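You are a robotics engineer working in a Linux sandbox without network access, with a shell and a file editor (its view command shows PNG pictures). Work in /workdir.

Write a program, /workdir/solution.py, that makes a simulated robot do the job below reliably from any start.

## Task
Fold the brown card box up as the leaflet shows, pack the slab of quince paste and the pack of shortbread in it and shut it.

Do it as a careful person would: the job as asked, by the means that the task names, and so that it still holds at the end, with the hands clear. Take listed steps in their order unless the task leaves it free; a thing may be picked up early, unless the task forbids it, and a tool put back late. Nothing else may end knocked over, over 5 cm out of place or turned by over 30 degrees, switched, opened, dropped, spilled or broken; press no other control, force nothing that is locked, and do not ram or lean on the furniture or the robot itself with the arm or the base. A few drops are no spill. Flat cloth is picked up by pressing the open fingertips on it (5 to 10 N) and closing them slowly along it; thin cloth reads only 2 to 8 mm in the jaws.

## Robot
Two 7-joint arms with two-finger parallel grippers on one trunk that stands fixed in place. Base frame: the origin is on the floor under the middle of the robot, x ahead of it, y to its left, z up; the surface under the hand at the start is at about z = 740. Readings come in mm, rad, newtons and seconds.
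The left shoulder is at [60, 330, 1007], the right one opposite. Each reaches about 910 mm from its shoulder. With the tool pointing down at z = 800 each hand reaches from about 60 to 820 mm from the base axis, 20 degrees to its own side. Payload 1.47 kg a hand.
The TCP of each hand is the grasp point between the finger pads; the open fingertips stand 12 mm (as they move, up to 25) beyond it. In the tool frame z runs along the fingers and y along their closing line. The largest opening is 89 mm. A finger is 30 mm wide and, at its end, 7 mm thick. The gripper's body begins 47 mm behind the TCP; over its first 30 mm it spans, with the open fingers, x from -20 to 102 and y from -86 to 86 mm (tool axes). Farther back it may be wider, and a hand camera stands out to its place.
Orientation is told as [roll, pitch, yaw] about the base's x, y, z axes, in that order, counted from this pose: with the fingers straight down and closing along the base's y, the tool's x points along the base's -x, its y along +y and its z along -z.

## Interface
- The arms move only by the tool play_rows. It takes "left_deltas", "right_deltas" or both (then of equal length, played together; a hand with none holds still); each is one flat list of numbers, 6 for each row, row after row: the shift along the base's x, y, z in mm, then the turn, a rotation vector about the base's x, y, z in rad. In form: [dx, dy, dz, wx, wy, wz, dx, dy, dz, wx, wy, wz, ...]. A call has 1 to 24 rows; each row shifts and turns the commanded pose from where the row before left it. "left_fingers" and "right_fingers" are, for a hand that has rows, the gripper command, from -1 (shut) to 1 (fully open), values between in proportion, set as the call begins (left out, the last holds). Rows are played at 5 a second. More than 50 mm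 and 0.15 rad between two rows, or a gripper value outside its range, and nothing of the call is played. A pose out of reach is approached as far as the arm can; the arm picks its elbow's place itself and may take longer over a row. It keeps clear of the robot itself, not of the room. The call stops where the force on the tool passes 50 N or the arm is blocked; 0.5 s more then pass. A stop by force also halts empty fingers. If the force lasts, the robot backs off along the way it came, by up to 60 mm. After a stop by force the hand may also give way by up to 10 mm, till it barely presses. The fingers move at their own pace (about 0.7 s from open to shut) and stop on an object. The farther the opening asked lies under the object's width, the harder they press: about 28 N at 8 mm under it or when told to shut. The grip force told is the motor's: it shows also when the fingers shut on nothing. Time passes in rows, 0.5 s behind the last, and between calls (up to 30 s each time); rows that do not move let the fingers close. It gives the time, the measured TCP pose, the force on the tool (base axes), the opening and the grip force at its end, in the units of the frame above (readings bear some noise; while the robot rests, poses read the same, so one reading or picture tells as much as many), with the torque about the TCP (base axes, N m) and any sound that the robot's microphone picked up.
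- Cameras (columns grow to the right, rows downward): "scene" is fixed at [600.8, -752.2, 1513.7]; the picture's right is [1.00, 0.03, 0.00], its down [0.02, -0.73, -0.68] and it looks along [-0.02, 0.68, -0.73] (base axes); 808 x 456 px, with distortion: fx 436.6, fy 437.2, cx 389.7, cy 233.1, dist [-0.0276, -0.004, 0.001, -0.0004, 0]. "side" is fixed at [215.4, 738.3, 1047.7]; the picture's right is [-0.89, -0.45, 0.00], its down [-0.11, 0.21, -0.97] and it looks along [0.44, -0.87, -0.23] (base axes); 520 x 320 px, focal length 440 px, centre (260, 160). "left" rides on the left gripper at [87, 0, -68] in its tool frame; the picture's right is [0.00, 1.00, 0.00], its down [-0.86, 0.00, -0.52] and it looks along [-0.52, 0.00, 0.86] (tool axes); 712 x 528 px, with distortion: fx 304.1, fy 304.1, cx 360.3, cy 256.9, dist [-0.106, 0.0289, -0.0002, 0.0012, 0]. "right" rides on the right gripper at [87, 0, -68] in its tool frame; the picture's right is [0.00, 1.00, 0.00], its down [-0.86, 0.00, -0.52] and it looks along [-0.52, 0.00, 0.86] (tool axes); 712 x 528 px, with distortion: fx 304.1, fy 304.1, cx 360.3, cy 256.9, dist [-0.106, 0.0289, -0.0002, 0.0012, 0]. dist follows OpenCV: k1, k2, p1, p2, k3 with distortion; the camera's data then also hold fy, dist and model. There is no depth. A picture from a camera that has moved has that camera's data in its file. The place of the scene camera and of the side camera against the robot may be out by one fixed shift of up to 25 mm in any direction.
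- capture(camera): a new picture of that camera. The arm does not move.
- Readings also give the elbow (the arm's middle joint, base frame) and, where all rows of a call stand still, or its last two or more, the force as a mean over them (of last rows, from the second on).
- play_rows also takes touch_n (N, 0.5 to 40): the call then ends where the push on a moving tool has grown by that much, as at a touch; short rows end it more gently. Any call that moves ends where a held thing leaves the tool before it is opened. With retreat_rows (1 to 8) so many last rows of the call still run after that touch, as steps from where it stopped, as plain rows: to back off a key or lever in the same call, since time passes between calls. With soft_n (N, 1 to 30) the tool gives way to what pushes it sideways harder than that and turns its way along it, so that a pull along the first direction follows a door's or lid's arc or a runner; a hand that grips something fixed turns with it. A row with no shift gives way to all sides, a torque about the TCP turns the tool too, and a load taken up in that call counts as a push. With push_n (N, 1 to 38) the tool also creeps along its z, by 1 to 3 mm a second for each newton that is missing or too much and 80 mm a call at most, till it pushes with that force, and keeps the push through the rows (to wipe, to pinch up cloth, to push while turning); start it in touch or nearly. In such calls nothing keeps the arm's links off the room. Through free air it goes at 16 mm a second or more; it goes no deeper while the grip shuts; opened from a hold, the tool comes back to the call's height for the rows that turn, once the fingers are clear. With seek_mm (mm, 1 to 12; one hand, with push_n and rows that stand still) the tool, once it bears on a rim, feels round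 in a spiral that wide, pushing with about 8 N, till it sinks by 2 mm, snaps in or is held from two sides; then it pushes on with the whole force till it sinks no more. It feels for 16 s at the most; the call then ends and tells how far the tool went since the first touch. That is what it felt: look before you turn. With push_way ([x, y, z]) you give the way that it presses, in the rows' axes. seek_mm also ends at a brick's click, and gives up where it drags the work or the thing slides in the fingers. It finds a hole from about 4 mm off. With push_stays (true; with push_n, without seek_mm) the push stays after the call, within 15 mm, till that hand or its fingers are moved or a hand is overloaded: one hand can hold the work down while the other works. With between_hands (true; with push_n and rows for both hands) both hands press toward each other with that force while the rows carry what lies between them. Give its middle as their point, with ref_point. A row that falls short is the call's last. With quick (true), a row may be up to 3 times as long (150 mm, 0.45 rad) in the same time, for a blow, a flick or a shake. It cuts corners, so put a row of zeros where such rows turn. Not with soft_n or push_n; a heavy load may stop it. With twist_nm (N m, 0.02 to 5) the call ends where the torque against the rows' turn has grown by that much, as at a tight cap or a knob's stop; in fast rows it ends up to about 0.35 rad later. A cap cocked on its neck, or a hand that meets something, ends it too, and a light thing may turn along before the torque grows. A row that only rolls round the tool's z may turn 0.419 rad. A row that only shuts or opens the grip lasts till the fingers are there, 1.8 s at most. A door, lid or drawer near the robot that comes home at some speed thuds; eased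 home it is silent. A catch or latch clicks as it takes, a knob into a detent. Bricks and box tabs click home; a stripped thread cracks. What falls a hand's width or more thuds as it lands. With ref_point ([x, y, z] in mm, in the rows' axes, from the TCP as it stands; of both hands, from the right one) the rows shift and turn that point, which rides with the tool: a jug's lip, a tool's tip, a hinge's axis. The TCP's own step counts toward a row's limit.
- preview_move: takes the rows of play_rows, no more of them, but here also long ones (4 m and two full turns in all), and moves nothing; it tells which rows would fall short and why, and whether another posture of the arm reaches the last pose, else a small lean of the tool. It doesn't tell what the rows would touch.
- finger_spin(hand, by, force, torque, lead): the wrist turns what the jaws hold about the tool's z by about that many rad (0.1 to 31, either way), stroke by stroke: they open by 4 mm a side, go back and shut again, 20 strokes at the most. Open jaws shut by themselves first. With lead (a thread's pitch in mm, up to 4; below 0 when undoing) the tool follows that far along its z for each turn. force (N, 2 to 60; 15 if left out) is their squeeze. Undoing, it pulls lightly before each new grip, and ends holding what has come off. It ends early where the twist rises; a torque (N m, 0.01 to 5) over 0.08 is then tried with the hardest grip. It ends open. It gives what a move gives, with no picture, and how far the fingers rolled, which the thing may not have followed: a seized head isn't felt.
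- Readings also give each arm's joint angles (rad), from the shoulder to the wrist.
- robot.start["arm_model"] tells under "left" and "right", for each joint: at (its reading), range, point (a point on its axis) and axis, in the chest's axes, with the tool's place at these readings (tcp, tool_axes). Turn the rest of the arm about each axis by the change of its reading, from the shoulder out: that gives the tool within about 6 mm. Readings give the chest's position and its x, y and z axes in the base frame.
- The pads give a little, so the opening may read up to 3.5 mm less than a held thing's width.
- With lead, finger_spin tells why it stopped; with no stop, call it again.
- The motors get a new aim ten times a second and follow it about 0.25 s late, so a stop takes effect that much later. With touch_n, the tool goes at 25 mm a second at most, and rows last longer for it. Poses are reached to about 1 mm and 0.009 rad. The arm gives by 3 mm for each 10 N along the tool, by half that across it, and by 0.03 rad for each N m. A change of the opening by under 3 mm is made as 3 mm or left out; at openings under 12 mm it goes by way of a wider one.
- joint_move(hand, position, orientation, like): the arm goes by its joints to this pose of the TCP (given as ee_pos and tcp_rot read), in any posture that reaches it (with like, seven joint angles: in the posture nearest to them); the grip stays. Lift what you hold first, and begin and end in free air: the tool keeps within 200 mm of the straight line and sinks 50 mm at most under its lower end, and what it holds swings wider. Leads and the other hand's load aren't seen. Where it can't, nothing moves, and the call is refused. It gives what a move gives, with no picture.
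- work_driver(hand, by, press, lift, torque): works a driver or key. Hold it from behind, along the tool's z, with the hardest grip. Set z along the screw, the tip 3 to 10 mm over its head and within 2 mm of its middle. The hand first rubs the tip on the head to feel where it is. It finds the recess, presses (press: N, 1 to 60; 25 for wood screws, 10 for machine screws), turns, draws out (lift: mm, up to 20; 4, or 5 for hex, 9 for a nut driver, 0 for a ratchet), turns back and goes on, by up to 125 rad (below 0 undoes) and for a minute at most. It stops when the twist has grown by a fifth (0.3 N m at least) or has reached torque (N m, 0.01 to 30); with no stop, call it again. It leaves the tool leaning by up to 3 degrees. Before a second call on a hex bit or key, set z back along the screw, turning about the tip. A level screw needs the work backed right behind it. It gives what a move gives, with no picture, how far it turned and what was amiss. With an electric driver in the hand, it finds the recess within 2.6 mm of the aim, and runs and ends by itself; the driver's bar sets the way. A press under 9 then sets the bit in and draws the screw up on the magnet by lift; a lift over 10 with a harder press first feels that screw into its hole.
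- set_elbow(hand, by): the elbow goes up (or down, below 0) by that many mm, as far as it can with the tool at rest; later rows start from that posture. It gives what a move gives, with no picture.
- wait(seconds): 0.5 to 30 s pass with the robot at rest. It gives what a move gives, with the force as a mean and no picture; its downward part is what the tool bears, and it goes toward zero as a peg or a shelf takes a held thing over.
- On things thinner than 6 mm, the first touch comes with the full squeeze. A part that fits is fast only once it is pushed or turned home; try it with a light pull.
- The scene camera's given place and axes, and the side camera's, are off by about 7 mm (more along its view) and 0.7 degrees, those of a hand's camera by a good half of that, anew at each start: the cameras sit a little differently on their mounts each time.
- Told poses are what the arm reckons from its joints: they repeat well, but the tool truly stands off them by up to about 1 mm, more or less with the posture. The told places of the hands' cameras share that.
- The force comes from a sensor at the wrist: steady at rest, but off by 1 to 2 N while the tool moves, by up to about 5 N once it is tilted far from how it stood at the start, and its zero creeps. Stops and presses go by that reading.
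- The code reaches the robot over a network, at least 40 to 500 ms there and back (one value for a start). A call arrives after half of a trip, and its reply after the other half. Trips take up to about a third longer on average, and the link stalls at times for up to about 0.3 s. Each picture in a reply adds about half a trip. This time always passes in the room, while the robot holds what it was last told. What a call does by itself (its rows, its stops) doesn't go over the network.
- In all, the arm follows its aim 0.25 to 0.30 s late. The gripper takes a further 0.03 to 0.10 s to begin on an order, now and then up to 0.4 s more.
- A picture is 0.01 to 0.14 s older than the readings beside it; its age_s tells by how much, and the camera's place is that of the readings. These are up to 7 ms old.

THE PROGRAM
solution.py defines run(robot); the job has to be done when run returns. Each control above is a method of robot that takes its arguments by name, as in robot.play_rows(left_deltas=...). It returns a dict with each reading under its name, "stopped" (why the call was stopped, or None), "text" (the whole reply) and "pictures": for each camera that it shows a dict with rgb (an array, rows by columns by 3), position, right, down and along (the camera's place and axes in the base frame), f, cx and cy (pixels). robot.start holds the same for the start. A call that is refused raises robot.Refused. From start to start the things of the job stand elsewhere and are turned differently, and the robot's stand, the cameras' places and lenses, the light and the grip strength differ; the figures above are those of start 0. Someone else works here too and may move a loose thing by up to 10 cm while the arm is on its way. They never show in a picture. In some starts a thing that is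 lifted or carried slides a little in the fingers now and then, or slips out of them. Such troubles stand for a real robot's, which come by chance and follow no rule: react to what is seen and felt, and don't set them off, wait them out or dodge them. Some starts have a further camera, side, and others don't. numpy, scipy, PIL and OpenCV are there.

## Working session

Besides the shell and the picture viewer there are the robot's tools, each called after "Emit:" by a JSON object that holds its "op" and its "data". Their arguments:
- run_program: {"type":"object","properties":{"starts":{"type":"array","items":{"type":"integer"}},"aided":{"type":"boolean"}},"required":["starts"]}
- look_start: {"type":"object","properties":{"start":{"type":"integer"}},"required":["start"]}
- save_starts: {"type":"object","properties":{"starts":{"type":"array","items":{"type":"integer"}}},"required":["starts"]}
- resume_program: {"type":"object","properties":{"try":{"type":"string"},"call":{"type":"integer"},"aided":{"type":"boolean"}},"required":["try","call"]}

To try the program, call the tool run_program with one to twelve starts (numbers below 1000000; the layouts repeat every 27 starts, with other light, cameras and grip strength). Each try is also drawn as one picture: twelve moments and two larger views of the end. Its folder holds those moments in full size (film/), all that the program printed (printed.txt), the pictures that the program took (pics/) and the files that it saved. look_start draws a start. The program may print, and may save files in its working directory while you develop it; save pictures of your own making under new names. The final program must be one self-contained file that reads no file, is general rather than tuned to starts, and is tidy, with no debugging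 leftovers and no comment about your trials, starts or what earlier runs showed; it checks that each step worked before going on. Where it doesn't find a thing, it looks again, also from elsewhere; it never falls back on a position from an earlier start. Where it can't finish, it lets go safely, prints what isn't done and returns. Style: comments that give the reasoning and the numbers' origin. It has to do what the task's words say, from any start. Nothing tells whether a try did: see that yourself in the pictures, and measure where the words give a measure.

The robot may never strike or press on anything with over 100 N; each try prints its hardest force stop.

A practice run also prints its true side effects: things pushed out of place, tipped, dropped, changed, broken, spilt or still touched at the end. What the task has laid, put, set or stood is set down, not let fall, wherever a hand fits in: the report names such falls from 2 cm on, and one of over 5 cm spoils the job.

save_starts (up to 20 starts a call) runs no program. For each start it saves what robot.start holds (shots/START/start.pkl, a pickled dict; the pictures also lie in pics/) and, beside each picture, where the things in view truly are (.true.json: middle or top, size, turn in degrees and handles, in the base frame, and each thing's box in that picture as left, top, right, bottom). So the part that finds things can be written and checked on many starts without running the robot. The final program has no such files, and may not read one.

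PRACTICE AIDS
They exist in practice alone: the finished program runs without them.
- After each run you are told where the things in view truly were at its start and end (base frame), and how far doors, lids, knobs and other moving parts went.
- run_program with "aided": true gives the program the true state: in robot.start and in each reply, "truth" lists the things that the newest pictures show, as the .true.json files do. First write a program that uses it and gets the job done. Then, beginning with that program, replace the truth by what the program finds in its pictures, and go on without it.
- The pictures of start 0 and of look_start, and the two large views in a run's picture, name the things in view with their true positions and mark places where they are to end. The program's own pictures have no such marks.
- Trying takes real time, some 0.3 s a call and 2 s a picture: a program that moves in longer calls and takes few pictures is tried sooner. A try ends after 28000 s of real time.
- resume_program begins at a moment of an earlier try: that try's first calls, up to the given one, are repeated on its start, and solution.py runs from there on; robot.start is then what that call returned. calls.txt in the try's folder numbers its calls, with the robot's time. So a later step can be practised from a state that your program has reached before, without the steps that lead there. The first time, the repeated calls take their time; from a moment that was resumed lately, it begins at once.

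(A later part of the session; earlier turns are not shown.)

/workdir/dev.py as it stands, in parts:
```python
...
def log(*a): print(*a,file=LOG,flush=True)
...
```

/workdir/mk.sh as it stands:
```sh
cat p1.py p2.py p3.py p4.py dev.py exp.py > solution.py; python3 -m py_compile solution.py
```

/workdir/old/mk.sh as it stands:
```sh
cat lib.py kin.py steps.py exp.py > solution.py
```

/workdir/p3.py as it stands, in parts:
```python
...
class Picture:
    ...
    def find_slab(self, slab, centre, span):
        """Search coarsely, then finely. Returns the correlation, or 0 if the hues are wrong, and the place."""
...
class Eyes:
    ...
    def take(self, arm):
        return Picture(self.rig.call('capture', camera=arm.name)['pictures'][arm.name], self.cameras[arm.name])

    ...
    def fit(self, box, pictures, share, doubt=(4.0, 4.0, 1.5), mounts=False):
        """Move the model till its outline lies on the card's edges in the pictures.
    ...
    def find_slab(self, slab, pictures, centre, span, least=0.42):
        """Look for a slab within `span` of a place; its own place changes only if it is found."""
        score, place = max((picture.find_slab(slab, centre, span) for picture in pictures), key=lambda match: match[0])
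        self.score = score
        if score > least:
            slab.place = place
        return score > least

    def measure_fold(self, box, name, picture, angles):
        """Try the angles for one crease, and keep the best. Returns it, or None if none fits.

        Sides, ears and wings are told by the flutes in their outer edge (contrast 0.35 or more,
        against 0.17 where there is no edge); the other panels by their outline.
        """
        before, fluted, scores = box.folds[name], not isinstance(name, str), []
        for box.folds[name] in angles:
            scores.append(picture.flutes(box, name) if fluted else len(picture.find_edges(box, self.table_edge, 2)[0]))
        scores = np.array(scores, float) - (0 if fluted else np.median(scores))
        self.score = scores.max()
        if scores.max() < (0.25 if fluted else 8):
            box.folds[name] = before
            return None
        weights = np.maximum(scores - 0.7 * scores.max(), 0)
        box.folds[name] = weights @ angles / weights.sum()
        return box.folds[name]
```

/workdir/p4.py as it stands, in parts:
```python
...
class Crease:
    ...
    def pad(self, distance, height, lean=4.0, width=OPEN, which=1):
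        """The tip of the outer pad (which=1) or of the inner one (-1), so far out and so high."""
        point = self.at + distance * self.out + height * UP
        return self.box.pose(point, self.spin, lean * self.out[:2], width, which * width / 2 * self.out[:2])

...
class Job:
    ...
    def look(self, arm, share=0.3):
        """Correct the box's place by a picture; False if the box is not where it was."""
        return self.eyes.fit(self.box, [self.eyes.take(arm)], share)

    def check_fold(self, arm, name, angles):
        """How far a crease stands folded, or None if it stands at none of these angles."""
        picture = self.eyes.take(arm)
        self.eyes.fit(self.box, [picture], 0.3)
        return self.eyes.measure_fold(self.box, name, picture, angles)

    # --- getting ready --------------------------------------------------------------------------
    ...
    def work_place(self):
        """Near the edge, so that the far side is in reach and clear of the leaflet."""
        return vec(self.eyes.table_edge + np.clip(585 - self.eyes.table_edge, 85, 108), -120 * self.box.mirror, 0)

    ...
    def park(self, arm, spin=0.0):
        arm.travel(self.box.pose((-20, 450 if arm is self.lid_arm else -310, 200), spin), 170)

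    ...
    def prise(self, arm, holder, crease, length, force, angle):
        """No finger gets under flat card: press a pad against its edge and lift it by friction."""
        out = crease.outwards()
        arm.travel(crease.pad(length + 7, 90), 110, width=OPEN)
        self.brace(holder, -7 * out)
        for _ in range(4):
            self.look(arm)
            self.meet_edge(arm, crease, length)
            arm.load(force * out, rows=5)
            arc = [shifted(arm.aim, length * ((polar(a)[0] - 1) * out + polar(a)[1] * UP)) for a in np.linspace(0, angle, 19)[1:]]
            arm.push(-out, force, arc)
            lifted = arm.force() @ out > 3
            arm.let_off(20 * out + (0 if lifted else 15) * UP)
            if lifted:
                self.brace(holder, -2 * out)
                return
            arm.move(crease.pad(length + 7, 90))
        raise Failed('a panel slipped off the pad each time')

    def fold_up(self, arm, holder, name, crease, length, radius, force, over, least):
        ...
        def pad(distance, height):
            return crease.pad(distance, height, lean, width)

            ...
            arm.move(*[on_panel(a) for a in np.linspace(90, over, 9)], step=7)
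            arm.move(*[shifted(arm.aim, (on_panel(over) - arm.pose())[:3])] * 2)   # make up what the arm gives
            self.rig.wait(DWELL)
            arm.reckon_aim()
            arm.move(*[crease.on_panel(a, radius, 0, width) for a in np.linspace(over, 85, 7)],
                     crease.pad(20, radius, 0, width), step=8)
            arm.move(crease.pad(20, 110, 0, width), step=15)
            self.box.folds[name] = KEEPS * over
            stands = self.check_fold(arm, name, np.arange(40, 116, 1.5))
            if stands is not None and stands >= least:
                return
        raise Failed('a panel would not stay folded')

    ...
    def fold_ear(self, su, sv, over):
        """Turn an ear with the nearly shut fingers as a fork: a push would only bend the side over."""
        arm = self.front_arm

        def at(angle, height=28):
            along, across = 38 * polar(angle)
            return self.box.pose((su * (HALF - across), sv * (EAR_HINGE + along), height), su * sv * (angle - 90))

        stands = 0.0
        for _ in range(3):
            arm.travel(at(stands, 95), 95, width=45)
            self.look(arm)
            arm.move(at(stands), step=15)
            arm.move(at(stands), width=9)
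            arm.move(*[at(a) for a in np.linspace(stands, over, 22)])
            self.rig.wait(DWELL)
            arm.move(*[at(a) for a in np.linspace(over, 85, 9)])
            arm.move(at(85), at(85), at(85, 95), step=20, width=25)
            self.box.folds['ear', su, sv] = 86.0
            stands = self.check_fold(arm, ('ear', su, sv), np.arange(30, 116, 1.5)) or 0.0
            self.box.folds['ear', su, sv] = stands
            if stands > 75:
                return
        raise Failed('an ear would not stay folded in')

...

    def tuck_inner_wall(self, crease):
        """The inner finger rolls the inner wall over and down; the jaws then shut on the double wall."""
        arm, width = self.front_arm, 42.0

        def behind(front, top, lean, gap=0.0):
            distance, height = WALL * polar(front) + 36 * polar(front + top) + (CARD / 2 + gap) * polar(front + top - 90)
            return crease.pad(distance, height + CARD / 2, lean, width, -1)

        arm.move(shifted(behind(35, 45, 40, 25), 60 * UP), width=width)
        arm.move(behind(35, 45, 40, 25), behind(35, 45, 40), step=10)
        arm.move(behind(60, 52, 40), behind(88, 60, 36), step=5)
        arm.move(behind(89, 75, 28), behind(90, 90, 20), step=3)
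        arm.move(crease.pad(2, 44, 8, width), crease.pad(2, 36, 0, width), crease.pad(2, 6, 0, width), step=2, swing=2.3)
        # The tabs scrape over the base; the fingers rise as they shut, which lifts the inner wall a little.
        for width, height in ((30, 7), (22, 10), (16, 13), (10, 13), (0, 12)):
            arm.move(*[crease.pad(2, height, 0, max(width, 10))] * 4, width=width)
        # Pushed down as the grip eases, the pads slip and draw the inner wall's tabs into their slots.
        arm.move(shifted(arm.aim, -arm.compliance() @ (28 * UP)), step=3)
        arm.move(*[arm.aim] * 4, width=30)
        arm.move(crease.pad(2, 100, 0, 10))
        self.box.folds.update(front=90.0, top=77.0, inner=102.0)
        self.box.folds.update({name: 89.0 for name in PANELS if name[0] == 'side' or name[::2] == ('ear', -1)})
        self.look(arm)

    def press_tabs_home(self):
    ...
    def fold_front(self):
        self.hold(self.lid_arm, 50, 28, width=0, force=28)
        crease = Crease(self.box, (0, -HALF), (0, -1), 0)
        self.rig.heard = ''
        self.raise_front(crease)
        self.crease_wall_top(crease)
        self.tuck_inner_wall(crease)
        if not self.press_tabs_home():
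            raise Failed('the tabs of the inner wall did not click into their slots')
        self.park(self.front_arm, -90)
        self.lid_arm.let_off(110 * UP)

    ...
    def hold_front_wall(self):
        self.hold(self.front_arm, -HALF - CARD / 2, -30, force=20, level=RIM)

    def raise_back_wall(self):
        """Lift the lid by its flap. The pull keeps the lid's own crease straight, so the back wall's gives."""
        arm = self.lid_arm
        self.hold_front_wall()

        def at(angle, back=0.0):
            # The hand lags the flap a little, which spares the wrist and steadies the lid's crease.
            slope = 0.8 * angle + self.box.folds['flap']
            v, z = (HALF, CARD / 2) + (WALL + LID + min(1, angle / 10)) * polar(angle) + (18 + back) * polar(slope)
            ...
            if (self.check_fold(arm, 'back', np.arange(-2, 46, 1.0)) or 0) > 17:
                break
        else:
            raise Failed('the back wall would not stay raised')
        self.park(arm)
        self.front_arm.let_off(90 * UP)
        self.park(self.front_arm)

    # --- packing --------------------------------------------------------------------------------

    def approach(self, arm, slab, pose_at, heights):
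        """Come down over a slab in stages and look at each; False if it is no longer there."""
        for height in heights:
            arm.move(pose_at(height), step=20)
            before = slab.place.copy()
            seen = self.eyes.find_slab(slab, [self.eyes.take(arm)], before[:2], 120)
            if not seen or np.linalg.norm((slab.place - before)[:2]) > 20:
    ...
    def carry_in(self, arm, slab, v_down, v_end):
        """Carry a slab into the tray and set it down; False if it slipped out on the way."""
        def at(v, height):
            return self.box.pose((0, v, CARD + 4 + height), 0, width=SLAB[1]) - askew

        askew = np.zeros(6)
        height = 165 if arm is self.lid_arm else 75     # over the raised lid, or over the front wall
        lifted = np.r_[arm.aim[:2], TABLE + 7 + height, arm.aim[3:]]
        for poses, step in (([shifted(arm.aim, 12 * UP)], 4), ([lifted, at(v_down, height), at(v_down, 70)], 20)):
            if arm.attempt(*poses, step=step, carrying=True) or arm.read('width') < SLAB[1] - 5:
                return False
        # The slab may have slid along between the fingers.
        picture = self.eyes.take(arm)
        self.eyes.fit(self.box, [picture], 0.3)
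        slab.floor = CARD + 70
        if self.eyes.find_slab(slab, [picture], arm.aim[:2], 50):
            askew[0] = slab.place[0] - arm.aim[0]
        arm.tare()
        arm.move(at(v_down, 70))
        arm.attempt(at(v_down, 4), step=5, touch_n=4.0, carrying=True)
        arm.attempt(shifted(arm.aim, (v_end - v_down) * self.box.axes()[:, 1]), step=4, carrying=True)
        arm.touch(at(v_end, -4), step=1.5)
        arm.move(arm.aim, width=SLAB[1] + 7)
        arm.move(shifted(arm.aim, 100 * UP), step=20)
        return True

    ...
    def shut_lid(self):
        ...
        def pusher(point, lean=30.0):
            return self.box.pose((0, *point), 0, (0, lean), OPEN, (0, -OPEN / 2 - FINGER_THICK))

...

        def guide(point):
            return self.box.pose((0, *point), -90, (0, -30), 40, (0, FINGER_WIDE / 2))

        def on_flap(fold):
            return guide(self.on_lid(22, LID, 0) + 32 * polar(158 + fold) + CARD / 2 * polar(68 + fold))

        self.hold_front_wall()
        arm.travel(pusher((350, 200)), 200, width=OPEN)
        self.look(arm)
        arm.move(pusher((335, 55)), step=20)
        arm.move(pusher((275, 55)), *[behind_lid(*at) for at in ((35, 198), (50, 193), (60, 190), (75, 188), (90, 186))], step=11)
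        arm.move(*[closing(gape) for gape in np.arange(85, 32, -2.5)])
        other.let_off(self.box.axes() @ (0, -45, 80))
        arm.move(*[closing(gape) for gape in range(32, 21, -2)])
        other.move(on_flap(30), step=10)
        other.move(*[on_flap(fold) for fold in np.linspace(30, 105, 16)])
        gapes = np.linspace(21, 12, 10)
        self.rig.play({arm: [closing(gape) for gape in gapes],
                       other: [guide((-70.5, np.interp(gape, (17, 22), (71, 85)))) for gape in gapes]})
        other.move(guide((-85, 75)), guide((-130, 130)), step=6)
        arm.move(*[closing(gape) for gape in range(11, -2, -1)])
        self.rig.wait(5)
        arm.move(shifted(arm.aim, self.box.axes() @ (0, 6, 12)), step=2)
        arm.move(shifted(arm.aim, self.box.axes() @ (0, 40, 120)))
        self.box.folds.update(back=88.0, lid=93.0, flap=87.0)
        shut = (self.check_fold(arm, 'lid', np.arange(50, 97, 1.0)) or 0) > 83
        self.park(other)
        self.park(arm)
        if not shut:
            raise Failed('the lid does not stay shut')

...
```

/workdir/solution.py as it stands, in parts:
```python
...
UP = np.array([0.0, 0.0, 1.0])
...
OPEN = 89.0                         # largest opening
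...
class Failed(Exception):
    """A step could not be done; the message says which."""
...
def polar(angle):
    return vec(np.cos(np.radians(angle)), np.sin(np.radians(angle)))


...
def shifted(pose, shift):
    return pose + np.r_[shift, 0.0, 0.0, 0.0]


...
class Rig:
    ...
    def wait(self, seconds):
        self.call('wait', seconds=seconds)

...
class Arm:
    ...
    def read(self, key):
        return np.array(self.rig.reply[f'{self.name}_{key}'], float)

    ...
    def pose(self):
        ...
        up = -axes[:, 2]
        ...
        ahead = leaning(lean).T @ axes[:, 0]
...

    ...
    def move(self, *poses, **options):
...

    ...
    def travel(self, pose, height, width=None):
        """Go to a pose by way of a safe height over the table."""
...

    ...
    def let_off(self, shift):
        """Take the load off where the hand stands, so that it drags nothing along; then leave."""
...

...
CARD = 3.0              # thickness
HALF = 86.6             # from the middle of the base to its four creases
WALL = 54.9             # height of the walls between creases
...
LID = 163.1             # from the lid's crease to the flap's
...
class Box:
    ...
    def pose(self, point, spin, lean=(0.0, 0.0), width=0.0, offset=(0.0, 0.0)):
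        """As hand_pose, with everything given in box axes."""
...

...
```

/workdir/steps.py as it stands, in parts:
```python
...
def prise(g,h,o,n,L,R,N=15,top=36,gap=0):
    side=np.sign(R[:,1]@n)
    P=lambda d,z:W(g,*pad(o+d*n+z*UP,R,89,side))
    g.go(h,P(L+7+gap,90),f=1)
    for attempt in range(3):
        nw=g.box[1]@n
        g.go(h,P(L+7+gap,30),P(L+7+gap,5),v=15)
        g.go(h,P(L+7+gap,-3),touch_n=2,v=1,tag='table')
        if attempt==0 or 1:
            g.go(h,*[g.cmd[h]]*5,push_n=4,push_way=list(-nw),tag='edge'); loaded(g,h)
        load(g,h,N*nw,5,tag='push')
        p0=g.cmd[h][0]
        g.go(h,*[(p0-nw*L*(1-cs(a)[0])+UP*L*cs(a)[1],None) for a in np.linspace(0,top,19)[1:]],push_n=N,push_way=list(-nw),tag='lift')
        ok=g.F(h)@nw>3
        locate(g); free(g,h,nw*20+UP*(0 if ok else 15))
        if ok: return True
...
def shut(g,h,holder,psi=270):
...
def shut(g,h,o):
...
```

```bash
cd /workdir && ls runs | tail -3 && cat > v.sh <<'E'
# vision lines of a run
grep -E '^   |^==|FAILED|DONE|STOP|click|reach' $1/log.txt | sed 's/ |.*//; s/-0\.0/0/g; s/   fit True/F/; s/^   //; s/moved/m/' | cut -c1-${2:-110} | tr '\n' ';' | sed 's/;==/\n==/g'; echo
E
sh v.sh runs/050_start26; echo; sh v.sh runs/050_start7
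```

```text
049_start23
050_start26
050_start7
edge 506.0;F 327 340 m -0.9 -1.8 -0.4 err -0.1 -1.7 0 ;slab slab True 0.86 773 -606 26 true 772 -604 748 26.0 tilt 0;slab pack True 0.80 645 197 130 true 644 198 748 -50.0 tilt 0
== get_ready 6 14s;slab pack True 0.61 647 197 130 true 644 198 748 -50.0 tilt 0;slab pack True 0.48 647 196 130 true 644 198 748 -50.0 tilt 0;F 328 341 m -0.7 -1.7 -0.5 err 0.1 -1.7 -0.2 ;slab slab True 0.85 772 -606 26 true 772 -604 748 26.0 tilt 0;slab pack True 0.78 673 332 130 true 672 335 748 -50.0 tilt 0;F 329 338 m -1.7 -0.5 -0.7 err 0.6 -1.8 0 ;slab slab True 0.85 772 -606 26 true 772 -604 748 26.0 tilt 0;slab pack True 0.78 674 332 130 true 672 335 748 -50.0 tilt 0;F 385 392 m -1.0 -3.4 -0.5 err 1.6 -1.8 -0.2 ;slab slab True 0.86 772 -606 26 true 772 -604 748 26.0 tilt 0;slab pack True 0.79 675 333 130 true 672 335 748 -50.0 tilt 0
== calibrate 37 87s;F 705 719 m -1.1 2.0 0.2 err 0.5 0.2 0 -3.7 2.8 -4.5 0.1 0.0 -0.6 -0.2 0.4 0.5 0 0 0.2 
== fold_sides 51 122s;F 81 87 m -0.7 0.4 -0.2 err -0.3 0.6 -0.2 ;F 139 153 m 1.2 -0.5 0.1 err 0.8 0.1 -0.1 ;F 54 136 m -1.2 0.3 -0.9 err 1.3 0.4 0 ;69 fold_up:955 Hf(-3 1 36) F(126 -45 42) f(0 0 -0) w35 right hand out of reach, approached as far as the arm c;70 fold_up:956 Hf(-3 1 36) F(126 -46 33) f(0 -0 -0) w35 right hand out of reach, approached as far as the arm ;F 83 124 m -0.3 0.7 0 err 1.0 1.2 0.0 ;fold Sf 80.5 0.37;F 61 88 m -0.4 -0.3 -0.1 err 0.7 0.9 -0.1 ;fit False 11 26 m 0.0 0.0 0.0 err -1.9 0.8 -1.1 ;F 76 97 m 2.3 0.0 1.0 err 0.4 0.8 -0.1 ;fold Sn 82.0 0.41
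== fold_ears 99 237s;F 69 93 m 0.2 -0.7 0.6 err 1.8 -0.1 0.4 ;F 112 126 m -0.9 0.2 -0.3 err 0.5 0.3 0.1 ;F 22 27 m 0 -0.8 0 err 0.5 -0.5 0.1 ;fold EnF 90.5 0.41;F 50 74 m 0.3 0.1 0 err 0.8 -0.4 0.0 ;F 53 58 m -0.4 0.4 0.0 err 0.4 0.1 0.1 ;fold EfF 88.2 0.48;F 53 66 m 0.8 0.8 0 err 1.2 0.8 0.1 ;F 109 118 m 0.4 -0.2 0.1 err 0.8 0.5 0.1 ;fold EfB 87.9 0.48;F 79 82 m -0.3 -1.5 0.1 err 0.5 -1.0 0.1 ;fit False 2 3 m 0.0 0.0 0.0 err 0.5 -1.0 0.1 ;fold EnB 86.2 0.45
== fold_front 147 395s;F 77 78 m -0.9 0.8 0 err -0.4 -0.2 0.2 ;F 29 91 m 2.5 0.0 0 err 1.9 0.0 0.0 
== crease_wall_top 170 444s;F 28 59 m -0.7 -0.5 -0.1 err 1.5 0.2 0.1 ;fold TO 44.0 24.00
== tuck_inner_wall 178 469s;F 29 70 m -0.4 -0.2 -0.1 err 1.1 1.1 -0.1 
== press_tabs_home 194 503s;197 press_tabs_home:1086 Hf(-0 0 28) F(-1 -80 58) f(1 1 11) w0 heard: click, click 
== fold_wings_and_flap 200 517s;F 87 90 m -0.8 -0.5 0.1 err 0.5 0.5 -0.1 ;F 136 266 m -0.3 -0.2 -0.1 err 0.0 0.3 0 ;F 83 165 m 1.9 -0.1 1.0 err 0.5 0.1 -0.1 ;218 fold_up:955 H(115 255 44) f(0 0 -0) w36 Ff(-3 1 36) left hand out of reach, approached as far as the arm c;219 fold_up:956 H(113 256 33) f(0 -0 0) w36 Ff(-3 1 36) left hand out of reach, approached as far as the arm c;F 117 280 m -0.2 -0.4 0 err -0.1 -0.3 0 ;fold Wf 91.8 0.29;F 112 207 m -0.4 0.5 0.0 err -0.5 0.3 0.0 ;F 53 62 m -0.5 -0.4 -1.5 err 1.6 1.1 0.2 ;F 142 221 m -1.4 -0.3 -0.2 err 0.2 0.6 0 ;fold Wn 93.4 0.45;F 58 90 m 1.3 -0.4 0.2 err 1.5 -0.1 0.2 ;F 64 95 m -0.5 0.1 -0.1 err 1.0 0.1 0.2 ;F 57 87 m 0.2 -0.2 0.1 err 1.2 -0.1 0.3 ;fold FL 62.8 31.00
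== raise_back_wall 270 689s;F 54 80 m -2.1 0.8 0 err 1.3 1.1 0.0 ;F 81 248 m 1.5 -0.5 0.7 err 2.5 0.3 0.6 ;F 63 175 m 1.3 1.5 0.1 err 2.3 3.1 0.6 ;fold BA 22.4 31.00
== pack 289 728s;slab slab True 0.84 773 -603 26 true 772 -604 748 26.0 tilt 0;slab slab True 0.83 773 -603 26 true 772 -604 748 26.0 tilt 0;F 310 333 m -1.0 0.6 -0.3 err 1.0 -0.1 0.4 ;slab slab True 0.86 675 -567 26 true 676 -570 748 26.0 tilt 0;slab pack True 0.78 671 336 130 true 672 335 748 -50.0 tilt 0;slab slab True 0.88 676 -569 26 true 676 -570 748 26.0 tilt 0;slab slab True 0.86 676 -569 26 true 676 -570 748 26.0 tilt 0
== carry_in 310 764s;F 51 97 m 1.5 0.1 -0.3 err 2.6 0 0 ;slab slab True 0.79 589 -140 0 true 590 -140 822 0.0 tilt 1;slab slab True 0.86 592 -140 -1 true 592 -141 751 -1.0 tilt 0
== pack 322 786s;slab pack True 0.71 672 335 130 true 672 335 748 -50.0 tilt 0;slab pack True 0.68 671 334 130 true 672 335 748 -50.0 tilt 0
== carry_in 330 797s;F 32 92 m -1.9 -1.0 0.6 err 0.8 -1.0 0.6 ;slab pack True 0.50 593 -74 -0 true 594 -74 822 -1.0 tilt 0;slab pack True 0.83 590 -85 -0 true 591 -84 751 0.0 tilt 0
== shut_lid 342 821s;F 65 108 m 0.8 2.2 -0.4 err 1.6 1.3 0.1 ;F 120 244 m 1.5 2.0 0.5 err 3.0 3.2 0.6 ;F 126 227 m -1.5 0.5 0.3 err 1.2 -0.1 0.1 ;fold LI 91.5 50.00;DONE;

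edge 454.0;F 556 565 m 2.0 -1.1 1.0 err -1.5 -1.4 0.0 ;slab slab True 0.90 609 -455 124 true 611 -453 748 -56.0 tilt 0;slab pack True 0.78 719 307 172 true 721 307 748 -8.0 tilt 0
== get_ready 6 13s;F 407 413 m -1.3 1.3 0 err -2.1 -1.5 -0.1 ;slab slab True 0.90 610 -454 124 true 611 -453 748 -56.0 tilt 0;slab pack True 0.78 719 307 172 true 721 307 748 -8.0 tilt 0
== calibrate 15 39s;F 799 817 m 2.0 1.8 0.2 err -0.1 0.4 0.1 1.8 -0.2 1.7 0.2 -0.2 -0.2 -2.9 -2.1 2.6 0 0 -0.2 
== fold_sides 29 72s;F 88 93 m -1.3 1.7 0 err -1.4 2.1 0.1 ;F 129 150 m 1.5 -1.8 0.1 err 0.1 0.2 0.2 ;F 93 131 m -0.8 -0.3 -0.6 err 0.9 -0.1 0.3 ;F 104 140 m -0.6 0.7 -0.2 err 0.1 0.6 0.2 ;fold Sf 81.0 0.26;F 68 93 m -0.3 0.2 -0.1 err -0.2 0.8 0.1 ;F 20 28 m 1.7 -0.6 0.6 err 0 -0.1 -0.1 ;F 138 168 m 0.4 1.3 0.1 err 0.4 1.0 0.0 ;fold Sn 82.8 0.36
== fold_ears 78 185s;F 76 99 m -1.0 0 0.3 err -0.2 0.9 0.2 ;F 164 200 m -0.1 -0.8 -0.1 err -0.2 0.1 0.1 ;F 46 58 m -0.7 -0.5 0.1 err -1.0 -0.4 0.2 ;fold EnF 88.6 0.39;F 73 96 m 0.1 0.1 0.3 err -0.8 -0.2 0.5 ;F 69 78 m 0.2 -0.6 -0.2 err -0.6 -0.8 0.2 ;fold EfF 87.6 0.49;F 55 85 m 1.5 1.2 0.0 err 0.9 0.5 0.3 ;F 127 139 m -0.2 -0.2 -0.1 err 0.5 0.1 0.1 ;fold EfB 89.1 0.42;F 141 154 m -0.1 -0.5 0.0 err 0.4 -0.3 0.1 ;F 33 41 m 0.2 0.6 -0.1 err 0.6 0.3 0.0 ;fold EnB 92.5 0.41
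== fold_front 126 340s;F 90 91 m -1.0 0.2 0.2 err -0.5 0.3 0.1 ;F 101 118 m 1.8 -1.0 -0.4 err 1.3 -0.5 -0.2 
== crease_wall_top 149 387s;F 63 93 m 0.8 0.5 0.4 err 2.1 0.7 0.1 ;fold TO 43.3 27.00
== tuck_inner_wall 157 412s;F 42 63 m -0.8 -0.4 -0.1 err 1.4 0.8 0.1 
== press_tabs_home 173 445s;176 press_tabs_home:1086 Hf(-1 3 29) F(-1 -81 58) f(1 -0 12) w0 heard: click, click 
== fold_wings_and_flap 179 459s;F 110 114 m -1.2 -0.4 0 err 0.8 0.2 0.1 ;F 145 188 m 0 -0.2 0.0 err 0.4 0 0.1 ;F 86 113 m 2.1 0 1.1 err 0.8 0 0.2 ;F 140 236 m -0.1 0.2 0 err 0.6 0.2 0.2 ;fold Wf 91.0 0.33;F 242 291 m -0.7 0.3 -0.2 err -0.2 0.5 0.0 ;F 155 164 m -1.8 -0.6 -1.6 err 0.4 0.8 0.0 ;F 300 344 m 0 -0.4 0.0 err 0.6 0.4 0.1 ;fold Wn 92.2 0.42;F 77 113 m 0.6 -0.1 0.1 err 1.3 0.2 0.2 ;F 85 113 m -0.2 -0.2 0 err 1.0 0.1 0.2 ;F 72 105 m 0.2 0.1 0.1 err 1.2 0.2 0.2 ;fold FL 62.8 41.00
== raise_back_wall 249 625s;F 89 111 m -2.0 1.5 0.1 err 1.0 1.7 0.3 ;F 116 275 m 2.0 1.3 0.7 err 2.9 2.9 1.0 ;F 98 185 m 0.3 -0.3 -0.2 err 2.4 3.4 0.7 ;fold BA 21.5 37.00
== pack 268 663s;slab slab True 0.88 611 -452 124 true 611 -453 748 -56.0 tilt 0;slab slab True 0.80 611 -452 124 true 611 -453 748 -56.0 tilt 0
== carry_in 276 675s;F 396 425 m -0.9 -0.2 -0.3 err 0.7 0 0.2 ;slab slab True 0.90 611 -452 124 true 611 -452 748 -57.0 tilt 0;slab pack True 0.78 719 308 172 true 721 307 748 -8.0 tilt 0;slab slab True 0.88 611 -452 124 true 611 -452 748 -57.0 tilt 0;slab slab True 0.80 611 -452 124 true 611 -452 748 -57.0 tilt 0
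== carry_in 289 696s;F 84 123 m 1.1 0.5 -0.4 err 1.9 0.4 -0.2 ;slab slab True 0.82 557 -133 0 true 560 -134 822 0.0 tilt 1;slab slab True 0.78 564 -135 -0 true 564 -135 751 0.0 tilt 0
== pack 300 716s;slab pack True 0.68 720 308 172 true 721 307 748 -8.0 tilt 0;slab pack True 0.50 720 307 172 true 721 307 748 -8.0 tilt 0
== carry_in 308 726s;F 34 97 m -0.5 -0.2 0.6 err 1.4 0.1 0.4 ;slab pack True 0.51 563 -68 -0 true 563 -67 821 0.0 tilt 0;slab pack True 0.83 559 -78 0 true 560 -78 751 0.0 tilt 0
== shut_lid 320 748s;F 100 151 m -0.4 1.4 -0.3 err 1.0 1.5 0.1 ;F 188 294 m 1.4 1.2 0.4 err 2.4 2.8 0.5 ;F 190 248 m -1.6 1.9 0.1 err 1.0 1.6 0.6 ;fold LI 90.9 153.00;DONE;
```

View /workdir/runs/050_start26/film.png

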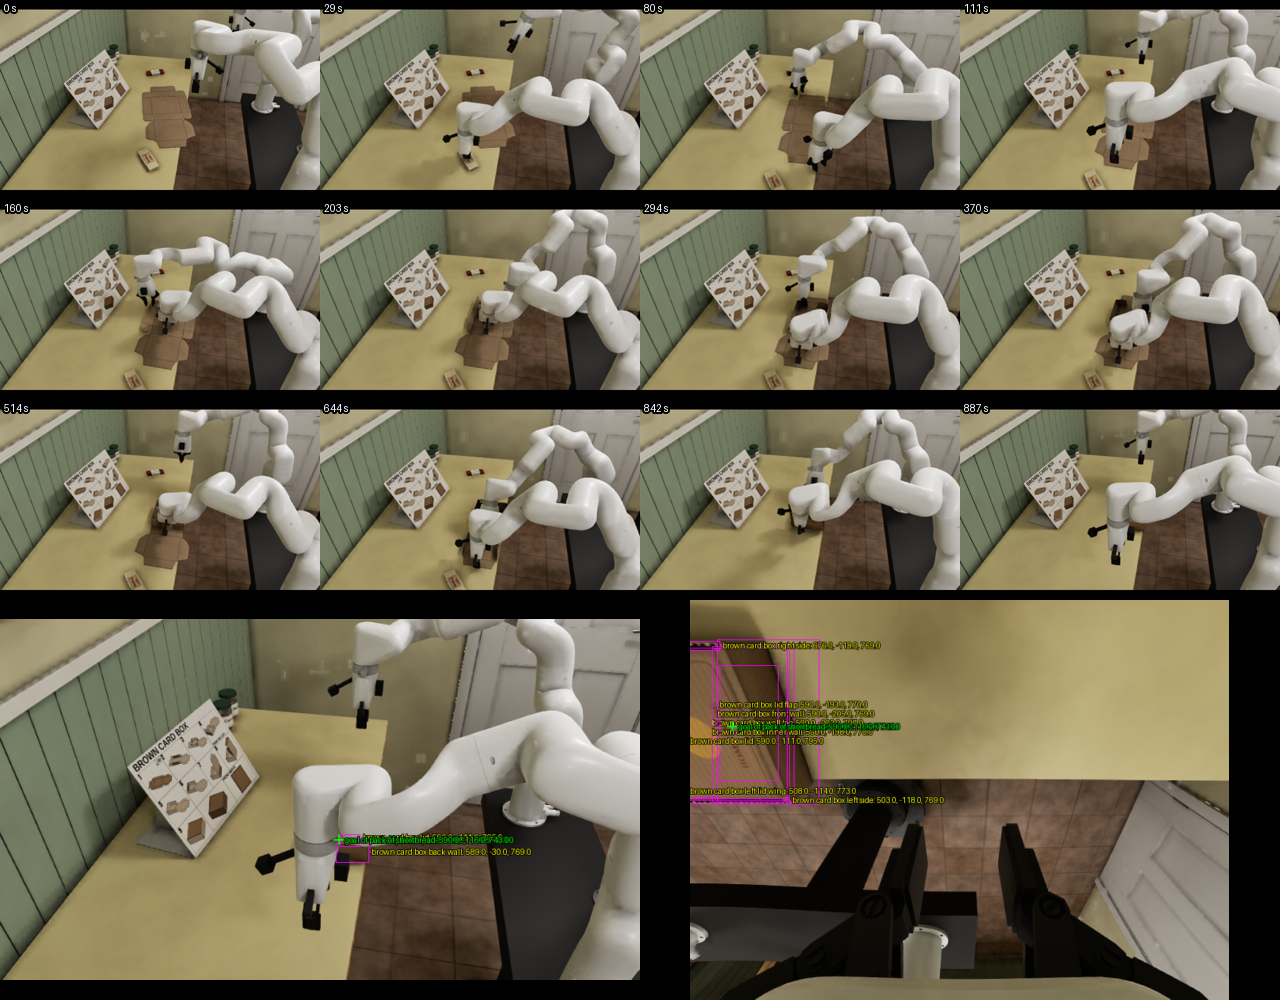

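```bash
cd /workdir && grep -A9 '== carry_in 276' runs/050_start7/log.txt | cut -c1-200; grep -B5 '== carry_in 276' runs/050_start7/log.txt | cut -c1-200; sed -n '276,281p' runs/050_start7/calls.txt | cut -c1-260; grep -E 'tuck_inner|press_tabs' runs/050_start7/log.txt | cut -c1-200 | sed 's/S[nf].\(8[0-9]\|90\) \?//g; s/E[nf][FB].\(8[0-9]\|9[012]\) \?//g'
```

```text
== carry_in 276 675s
277 carry_in:1193 F(48 -336 14) f(-0 0 -2) w52  
278 carry_in:1193 F(47 -336 79) f(0 0 -1) w43 LEFT 
279 survey:741 H(-37 367 370) f(0 0 -0) w40 F(-42 -134 371) f(-0 0 -0) w43  | 559 -116 -0 t0 FR=90 TO=81 IN=98 BA?22 FL=59 Sn=89 Wn=91 EnF=90 EnB=89 Sf=89 Wf=92 EfF=90 EfB?88
   fit True 396 425 moved -0.9 -0.2 -0.3 err 0.7 -0.0 0.2 
   slab slab True 0.90 611 -452 124 true 611 -452 748 -57.0 tilt 0
   slab pack True 0.78 719 308 172 true 721 307 748 -8.0 tilt 0
282 grasp:1172 F(51 -336 107) f(0 0 -0) w78  | 559 -116 -0 t0 FR=90 TO=81 IN=98 BA?22 FL=59 Sn=89 Wn=91 EnF=90 EnB?89 Sf=89 Wf=92 EfF=90 EfB=88
283 approach:1157 F(50 -335 88) f(-0 0 0) w78  
   slab slab True 0.88 611 -452 124 true 611 -452 748 -57.0 tilt 0
272 approach:1157 F(47 -336 30) f(0 -1 -0) w78  
   slab slab True 0.80 611 -452 124 true 611 -453 748 -56.0 tilt 0
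274 grasp:1175 F(47 -338 23) f(-0 0 -0) w78  
275 grasp:1176 F(47 -336 2) f(-0 0 -0) w78  
276 grasp:1177 F(48 -336 2) f(-1 1 1) w52  
== carry_in 276 675s
276 675.1 s play_rows
277 676.3 s play_rows
278 677.7 s play_rows
279 681.5 s play_rows
280 681.6 s capture
281 681.7 s capture
== tuck_inner_wall 157 412s
158 tuck_inner_wall:1063 Hf(0 2 28) F(0 -179 110) f(1 -0 0) w42  
159 tuck_inner_wall:1064 Hf(1 2 27) F(0 -155 54) f(1 -0 0) w42  | 561 -117 0 t0 FR=30 TO=59 IN=3 Sf=79 
160 tuck_inner_wall:1065 Hf(1 2 28) F(1 -77 64) f(1 -2 1) w42  | 561 -118 0 t0 FR=82 TO=64 IN=4 Sf=79 EfF=93 
161 tuck_inner_wall:1066 Hf(-0 3 27) F(1 -67 54) f(-1 1 7) w43  | 561 -118 0 t0 FR=90 TO=71 IN=13 EnF=105 EfF=109 
162 tuck_inner_wall:1067 Hf(-1 3 29) F(1 -68 12) f(0 -2 4) w41  | 561 -118 0 t0 FR=90 TO=92 IN=51 
163 tuck_inner_wall:1067 Hf(-2 3 29) F(1 -68 6) f(0 -2 4) w41  | 561 -118 0 t0 FR=89 TO=93 IN=49 
164 tuck_inner_wall:1070 Hf(-1 3 29) F(-1 -74 6) f(-2 -1 0) w31  | 561 -118 0 t0 FR=89 TO=88 IN=68 
165 tuck_inner_wall:1070 Hf(-1 3 29) F(-1 -78 8) f(-2 1 -5) w21  | 561 -118 0 t1 FR=89 TO=82 IN=85 
166 tuck_inner_wall:1070 Hf(0 2 27) F(1 -81 13) f(0 0 0) w16 LEFT | 561 -118 0 t0 FR=90 TO=70 IN=108 
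167 tuck_inner_wall:1070 Hf(-0 2 27) F(0 -81 14) f(0 -0 0) w16  
168 tuck_inner_wall:1070 Hf(0 2 27) F(0 -83 13) f(1 -1 2) w11  
169 tuck_inner_wall:1070 Hf(0 2 28) F(0 -84 13) f(1 -3 3) w9  | 561 -118 0 t0 FR=90 TO=72 IN=108 
170 tuck_inner_wall:1072 Hf(1 2 27) F(0 -84 13) f(1 -4 30) w9  | 560 -118 0 t0 FR=90 TO=74 IN=106 
171 tuck_inner_wall:1073 Hf(-1 3 29) F(-0 -84 13) f(0 -0 0) w30  | 560 -118 0 t0 FR=90 TO=75 IN=104 
172 tuck_inner_wall:1074 Hf(-1 3 29) F(-6 -84 87) f(0 -0 0) w30  | 560 -118 0 t0 FR=90 TO=76 IN=104 
== press_tabs_home 173 445s
174 press_tabs_home:1081 Hf(-1 4 30) F(-2 -82 65) f(0 0 0) w0  
175 press_tabs_home:1083 Hf(-1 3 29) F(-1 -81 59) f(-0 -0 0) w0 TOUCH | 560 -118 0 t0 FR=90 TO=78 IN=101 
176 press_tabs_home:1086 Hf(-1 3 29) F(-1 -81 58) f(1 -0 12) w0 heard: click, click  | 560 -118 0 t0 FR=90 TO=81 IN=98 
177 press_tabs_home:1087 Hf(-1 3 29) F(-1 -82 118) f(0 -0 0) w0  
```

```bash
cd /workdir && python3 - <<'E'
s=open('p4.py').read()
def rep(a,b,n=1):
    global s
    assert s.count(a)==n,(a,s.count(a)); s=s.replace(a,b)
def between(a,b,new):
    global s
    i=s.index(a); j=s.index(b,i); s=s[:i]+new+s[j:]
rep('''        picture = self.eyes.take(arm)
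        self.eyes.fit(self.box, [picture], 0.3)
        return self.eyes.measure_fold(self.box, name, picture, angles)
''','''        return self.eyes.measure_fold(self.box, name, self.eyes.take(arm), angles)
''')
rep("np.arange(40, 116, 1.5)","np.arange(40, 116, 0.75)")
rep("np.arange(30, 116, 1.5)","np.arange(30, 116, 1.0)")
rep("85 - self.eyes.table_edge, 85, 108)","90 - self.eyes.table_edge, 65, 108)")
between("    def raise_back_wall(self):","    # --- packing",'''    def lift_lid(self):
        """Lift the lid by its flap. The pull keeps the lid's own crease straight, so the back wall's gives."""
        arm = self.lid_arm

        def at(angle, back=0.0):
            # The hand lags the flap a little, which spares the wrist and steadies the lid's crease.
            slope = 0.8 * angle + self.box.folds['flap']
            v, z = (HALF, CARD / 2) + (WALL + LID + np.clip(angle / 10, 0, 1)) * polar(angle) + (18 + back) * polar(slope)
            return self.box.pose((0, v, z), 0, (0, 90 - slope))

        for _ in range(3):
            stands = self.box.folds['back']
            arm.travel(at(stands, 80), 130, width=36)
            arm.move(at(stands), step=12)
            arm.move(at(stands), width=0)
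            arm.move(*[at(a) for a in np.linspace(stands, 70, 25)[1:]])
            self.rig.wait(3)
            arm.move(*[at(a) for a in np.linspace(70, 28, 9)[1:]])
            arm.move(at(28), width=40)
            arm.move(at(28, 80))
            self.box.folds['flap'] = min(self.box.folds['flap'], 58.0)
            if self.lid_stands_raised():
                return
        raise Failed('the back wall would not stay raised')

    def lid_stands_raised(self):
        """It springs back to about 23 degrees; from 17 on a finger gets under it to swing it shut."""
        return (self.check_fold(self.lid_arm, 'back', np.arange(-2, 46, 1.0)) or 0) > 17

    def raise_back_wall(self):
        self.hold_front_wall()
        self.lift_lid()
        self.park(self.lid_arm)
        self.front_arm.let_off(90 * UP)
        self.park(self.front_arm)

''')
rep('''        arm.travel(pusher((350, 200)), 200, width=OPEN)
        self.look(arm)
''','''        arm.travel(pusher((350, 200)), 200, width=OPEN)
        if not self.lid_stands_raised():
            self.lift_lid()
            arm.travel(pusher((350, 200)), 200, width=OPEN)
''')
rep("        shut = (self.check_fold(","        self.look(arm)\n        shut = (self.check_fold(")
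rep('''        if self.eyes.find_slab(slab, [picture], arm.aim[:2], 50):
            askew[0]''','''        if self.eyes.find_slab(slab, [picture], arm.aim[:2], 50) and abs(slab.place[0] - arm.aim[0]) > 5:
            askew[0]''')
between("    def tuck_inner_wall(","        arm.move(crease.pad(2, 44, 8, width)",'''    def tuck_inner_wall(self, crease, again):
        """The inner finger rolls the inner wall over and down; the jaws then shut on the double wall."""
        arm, width = self.front_arm, 42.0

        def behind(front, top, lean, gap=0.0):
            distance, height = WALL * polar(front) + 36 * polar(front + top) + (CARD / 2 + gap) * polar(front + top - 90)
            return crease.pad(distance, height + CARD / 2, lean, width, -1)

        if again:
            # Once rolled, the walls spring back to a hook; the outer finger stands that up.
            arm.move(crease.pad(52, 110, 30, 60), crease.pad(52, 38, 30, 60), step=12, width=60)
            arm.move(crease.pad(17, 45, 30, width), step=5, width=width)
        else:
            arm.move(shifted(behind(35, 45, 40, 25), 60 * UP), width=width)
            arm.move(behind(35, 45, 40, 25), behind(35, 45, 40), step=10)
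            arm.move(behind(60, 52, 40), behind(88, 60, 36), step=5)
            arm.move(behind(89, 75, 28), behind(90, 90, 20), step=3)
''')
rep('''        self.tuck_inner_wall(crease)
        if not self.press_tabs_home():
            raise''','''        for attempt in range(3):
            self.tuck_inner_wall(crease, again=attempt > 0)
            if self.press_tabs_home():
                break
        else:
            raise''')
open('p4.py','w').write(s)
s=open('p3.py').read()
rep("if scores.max() < (0.25 if fluted else 8):","if scores.max() < (0.19 if fluted else 8):")
rep("(contrast 0.35 or more,","(contrast 0.25 to 0.5,")
open('p3.py','w').write(s)
E
grep -n "table_edge +" p4.py; sh mk.sh; python3 -c "import ast;ast.parse(open('solution.py').read())"
cat > w.sh <<'E'
# one-line digests: only what is unusual
for r in "$@"; do python3 - $r <<'P'
import sys,re,numpy as np
L=open(sys.argv[1]+'/log.txt').read().split('\n'); out=[]; E=[]
for l in L:
    m=re.search(r'fit (True|False) (\d+) (\d+).*err (\S+) (\S+) (\S+)',l)
    if m:
        E.append([float(x) for x in m.groups()[3:]])
        if m[1]=='False': out.append(f'nofit{m[2]}/{m[3]}')
    if l.startswith('   fold'): out.append(':'.join(l.split()[1:]))
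    if l.startswith('   edge'): out.append(l.strip())
    if 'slab' in l[:8] and 'False' in l: out.append(l.strip()[:60])
    if 'STOP' in l or 'FAILED' in l: out.append('**'+l.split('|')[0][:170]+'**')
    if l.startswith('==') and re.search('carry|tuck|calib',l): out.append(l[3:8]+l.split()[2])
    if 'heard' in l: out.append(l.split()[0]+':'+re.search(r'heard: ([^|]*)',l)[1].strip()[:40])
    if 'reach' in l: out.append('OOR'+l.split()[0])
    if l.startswith('DONE'): out.append('DONE')
print(sys.argv[1][5:],'maxerr',abs(np.array(E or [[0]])).max(0),' '.join(out))
P
done
E
sh w.sh runs/050*
```

```text
83:        return vec(self.eyes.table_edge + np.clip(590 - self.eyes.table_edge, 65, 108), -120 * self.box.mirror, 0)
050_start26 maxerr [3.  3.2 1.1] edge 506.0 calib37 OOR69 OOR70 Sf:80.5:0.37 nofit11/26 Sn:82.0:0.41 EnF:90.5:0.41 EfF:88.2:0.48 EfB:87.9:0.48 nofit2/3 EnB:86.2:0.45 TO:44.0:24.00 tuck_178 197:click, click OOR218 OOR219 Wf:91.8:0.29 Wn:93.4:0.45 FL:62.8:31.00 BA:22.4:31.00 carry310 carry330 LI:91.5:50.00 DONE
050_start7 maxerr [2.9 3.4 1. ] edge 454.0 calib15 Sf:81.0:0.26 Sn:82.8:0.36 EnF:88.6:0.39 EfF:87.6:0.49 EfB:89.1:0.42 EnB:92.5:0.41 TO:43.3:27.00 tuck_157 176:click, click Wf:91.0:0.33 Wn:92.2:0.42 FL:62.8:41.00 BA:21.5:37.00 carry276 carry289 carry308 LI:90.9:153.00 DONE
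```

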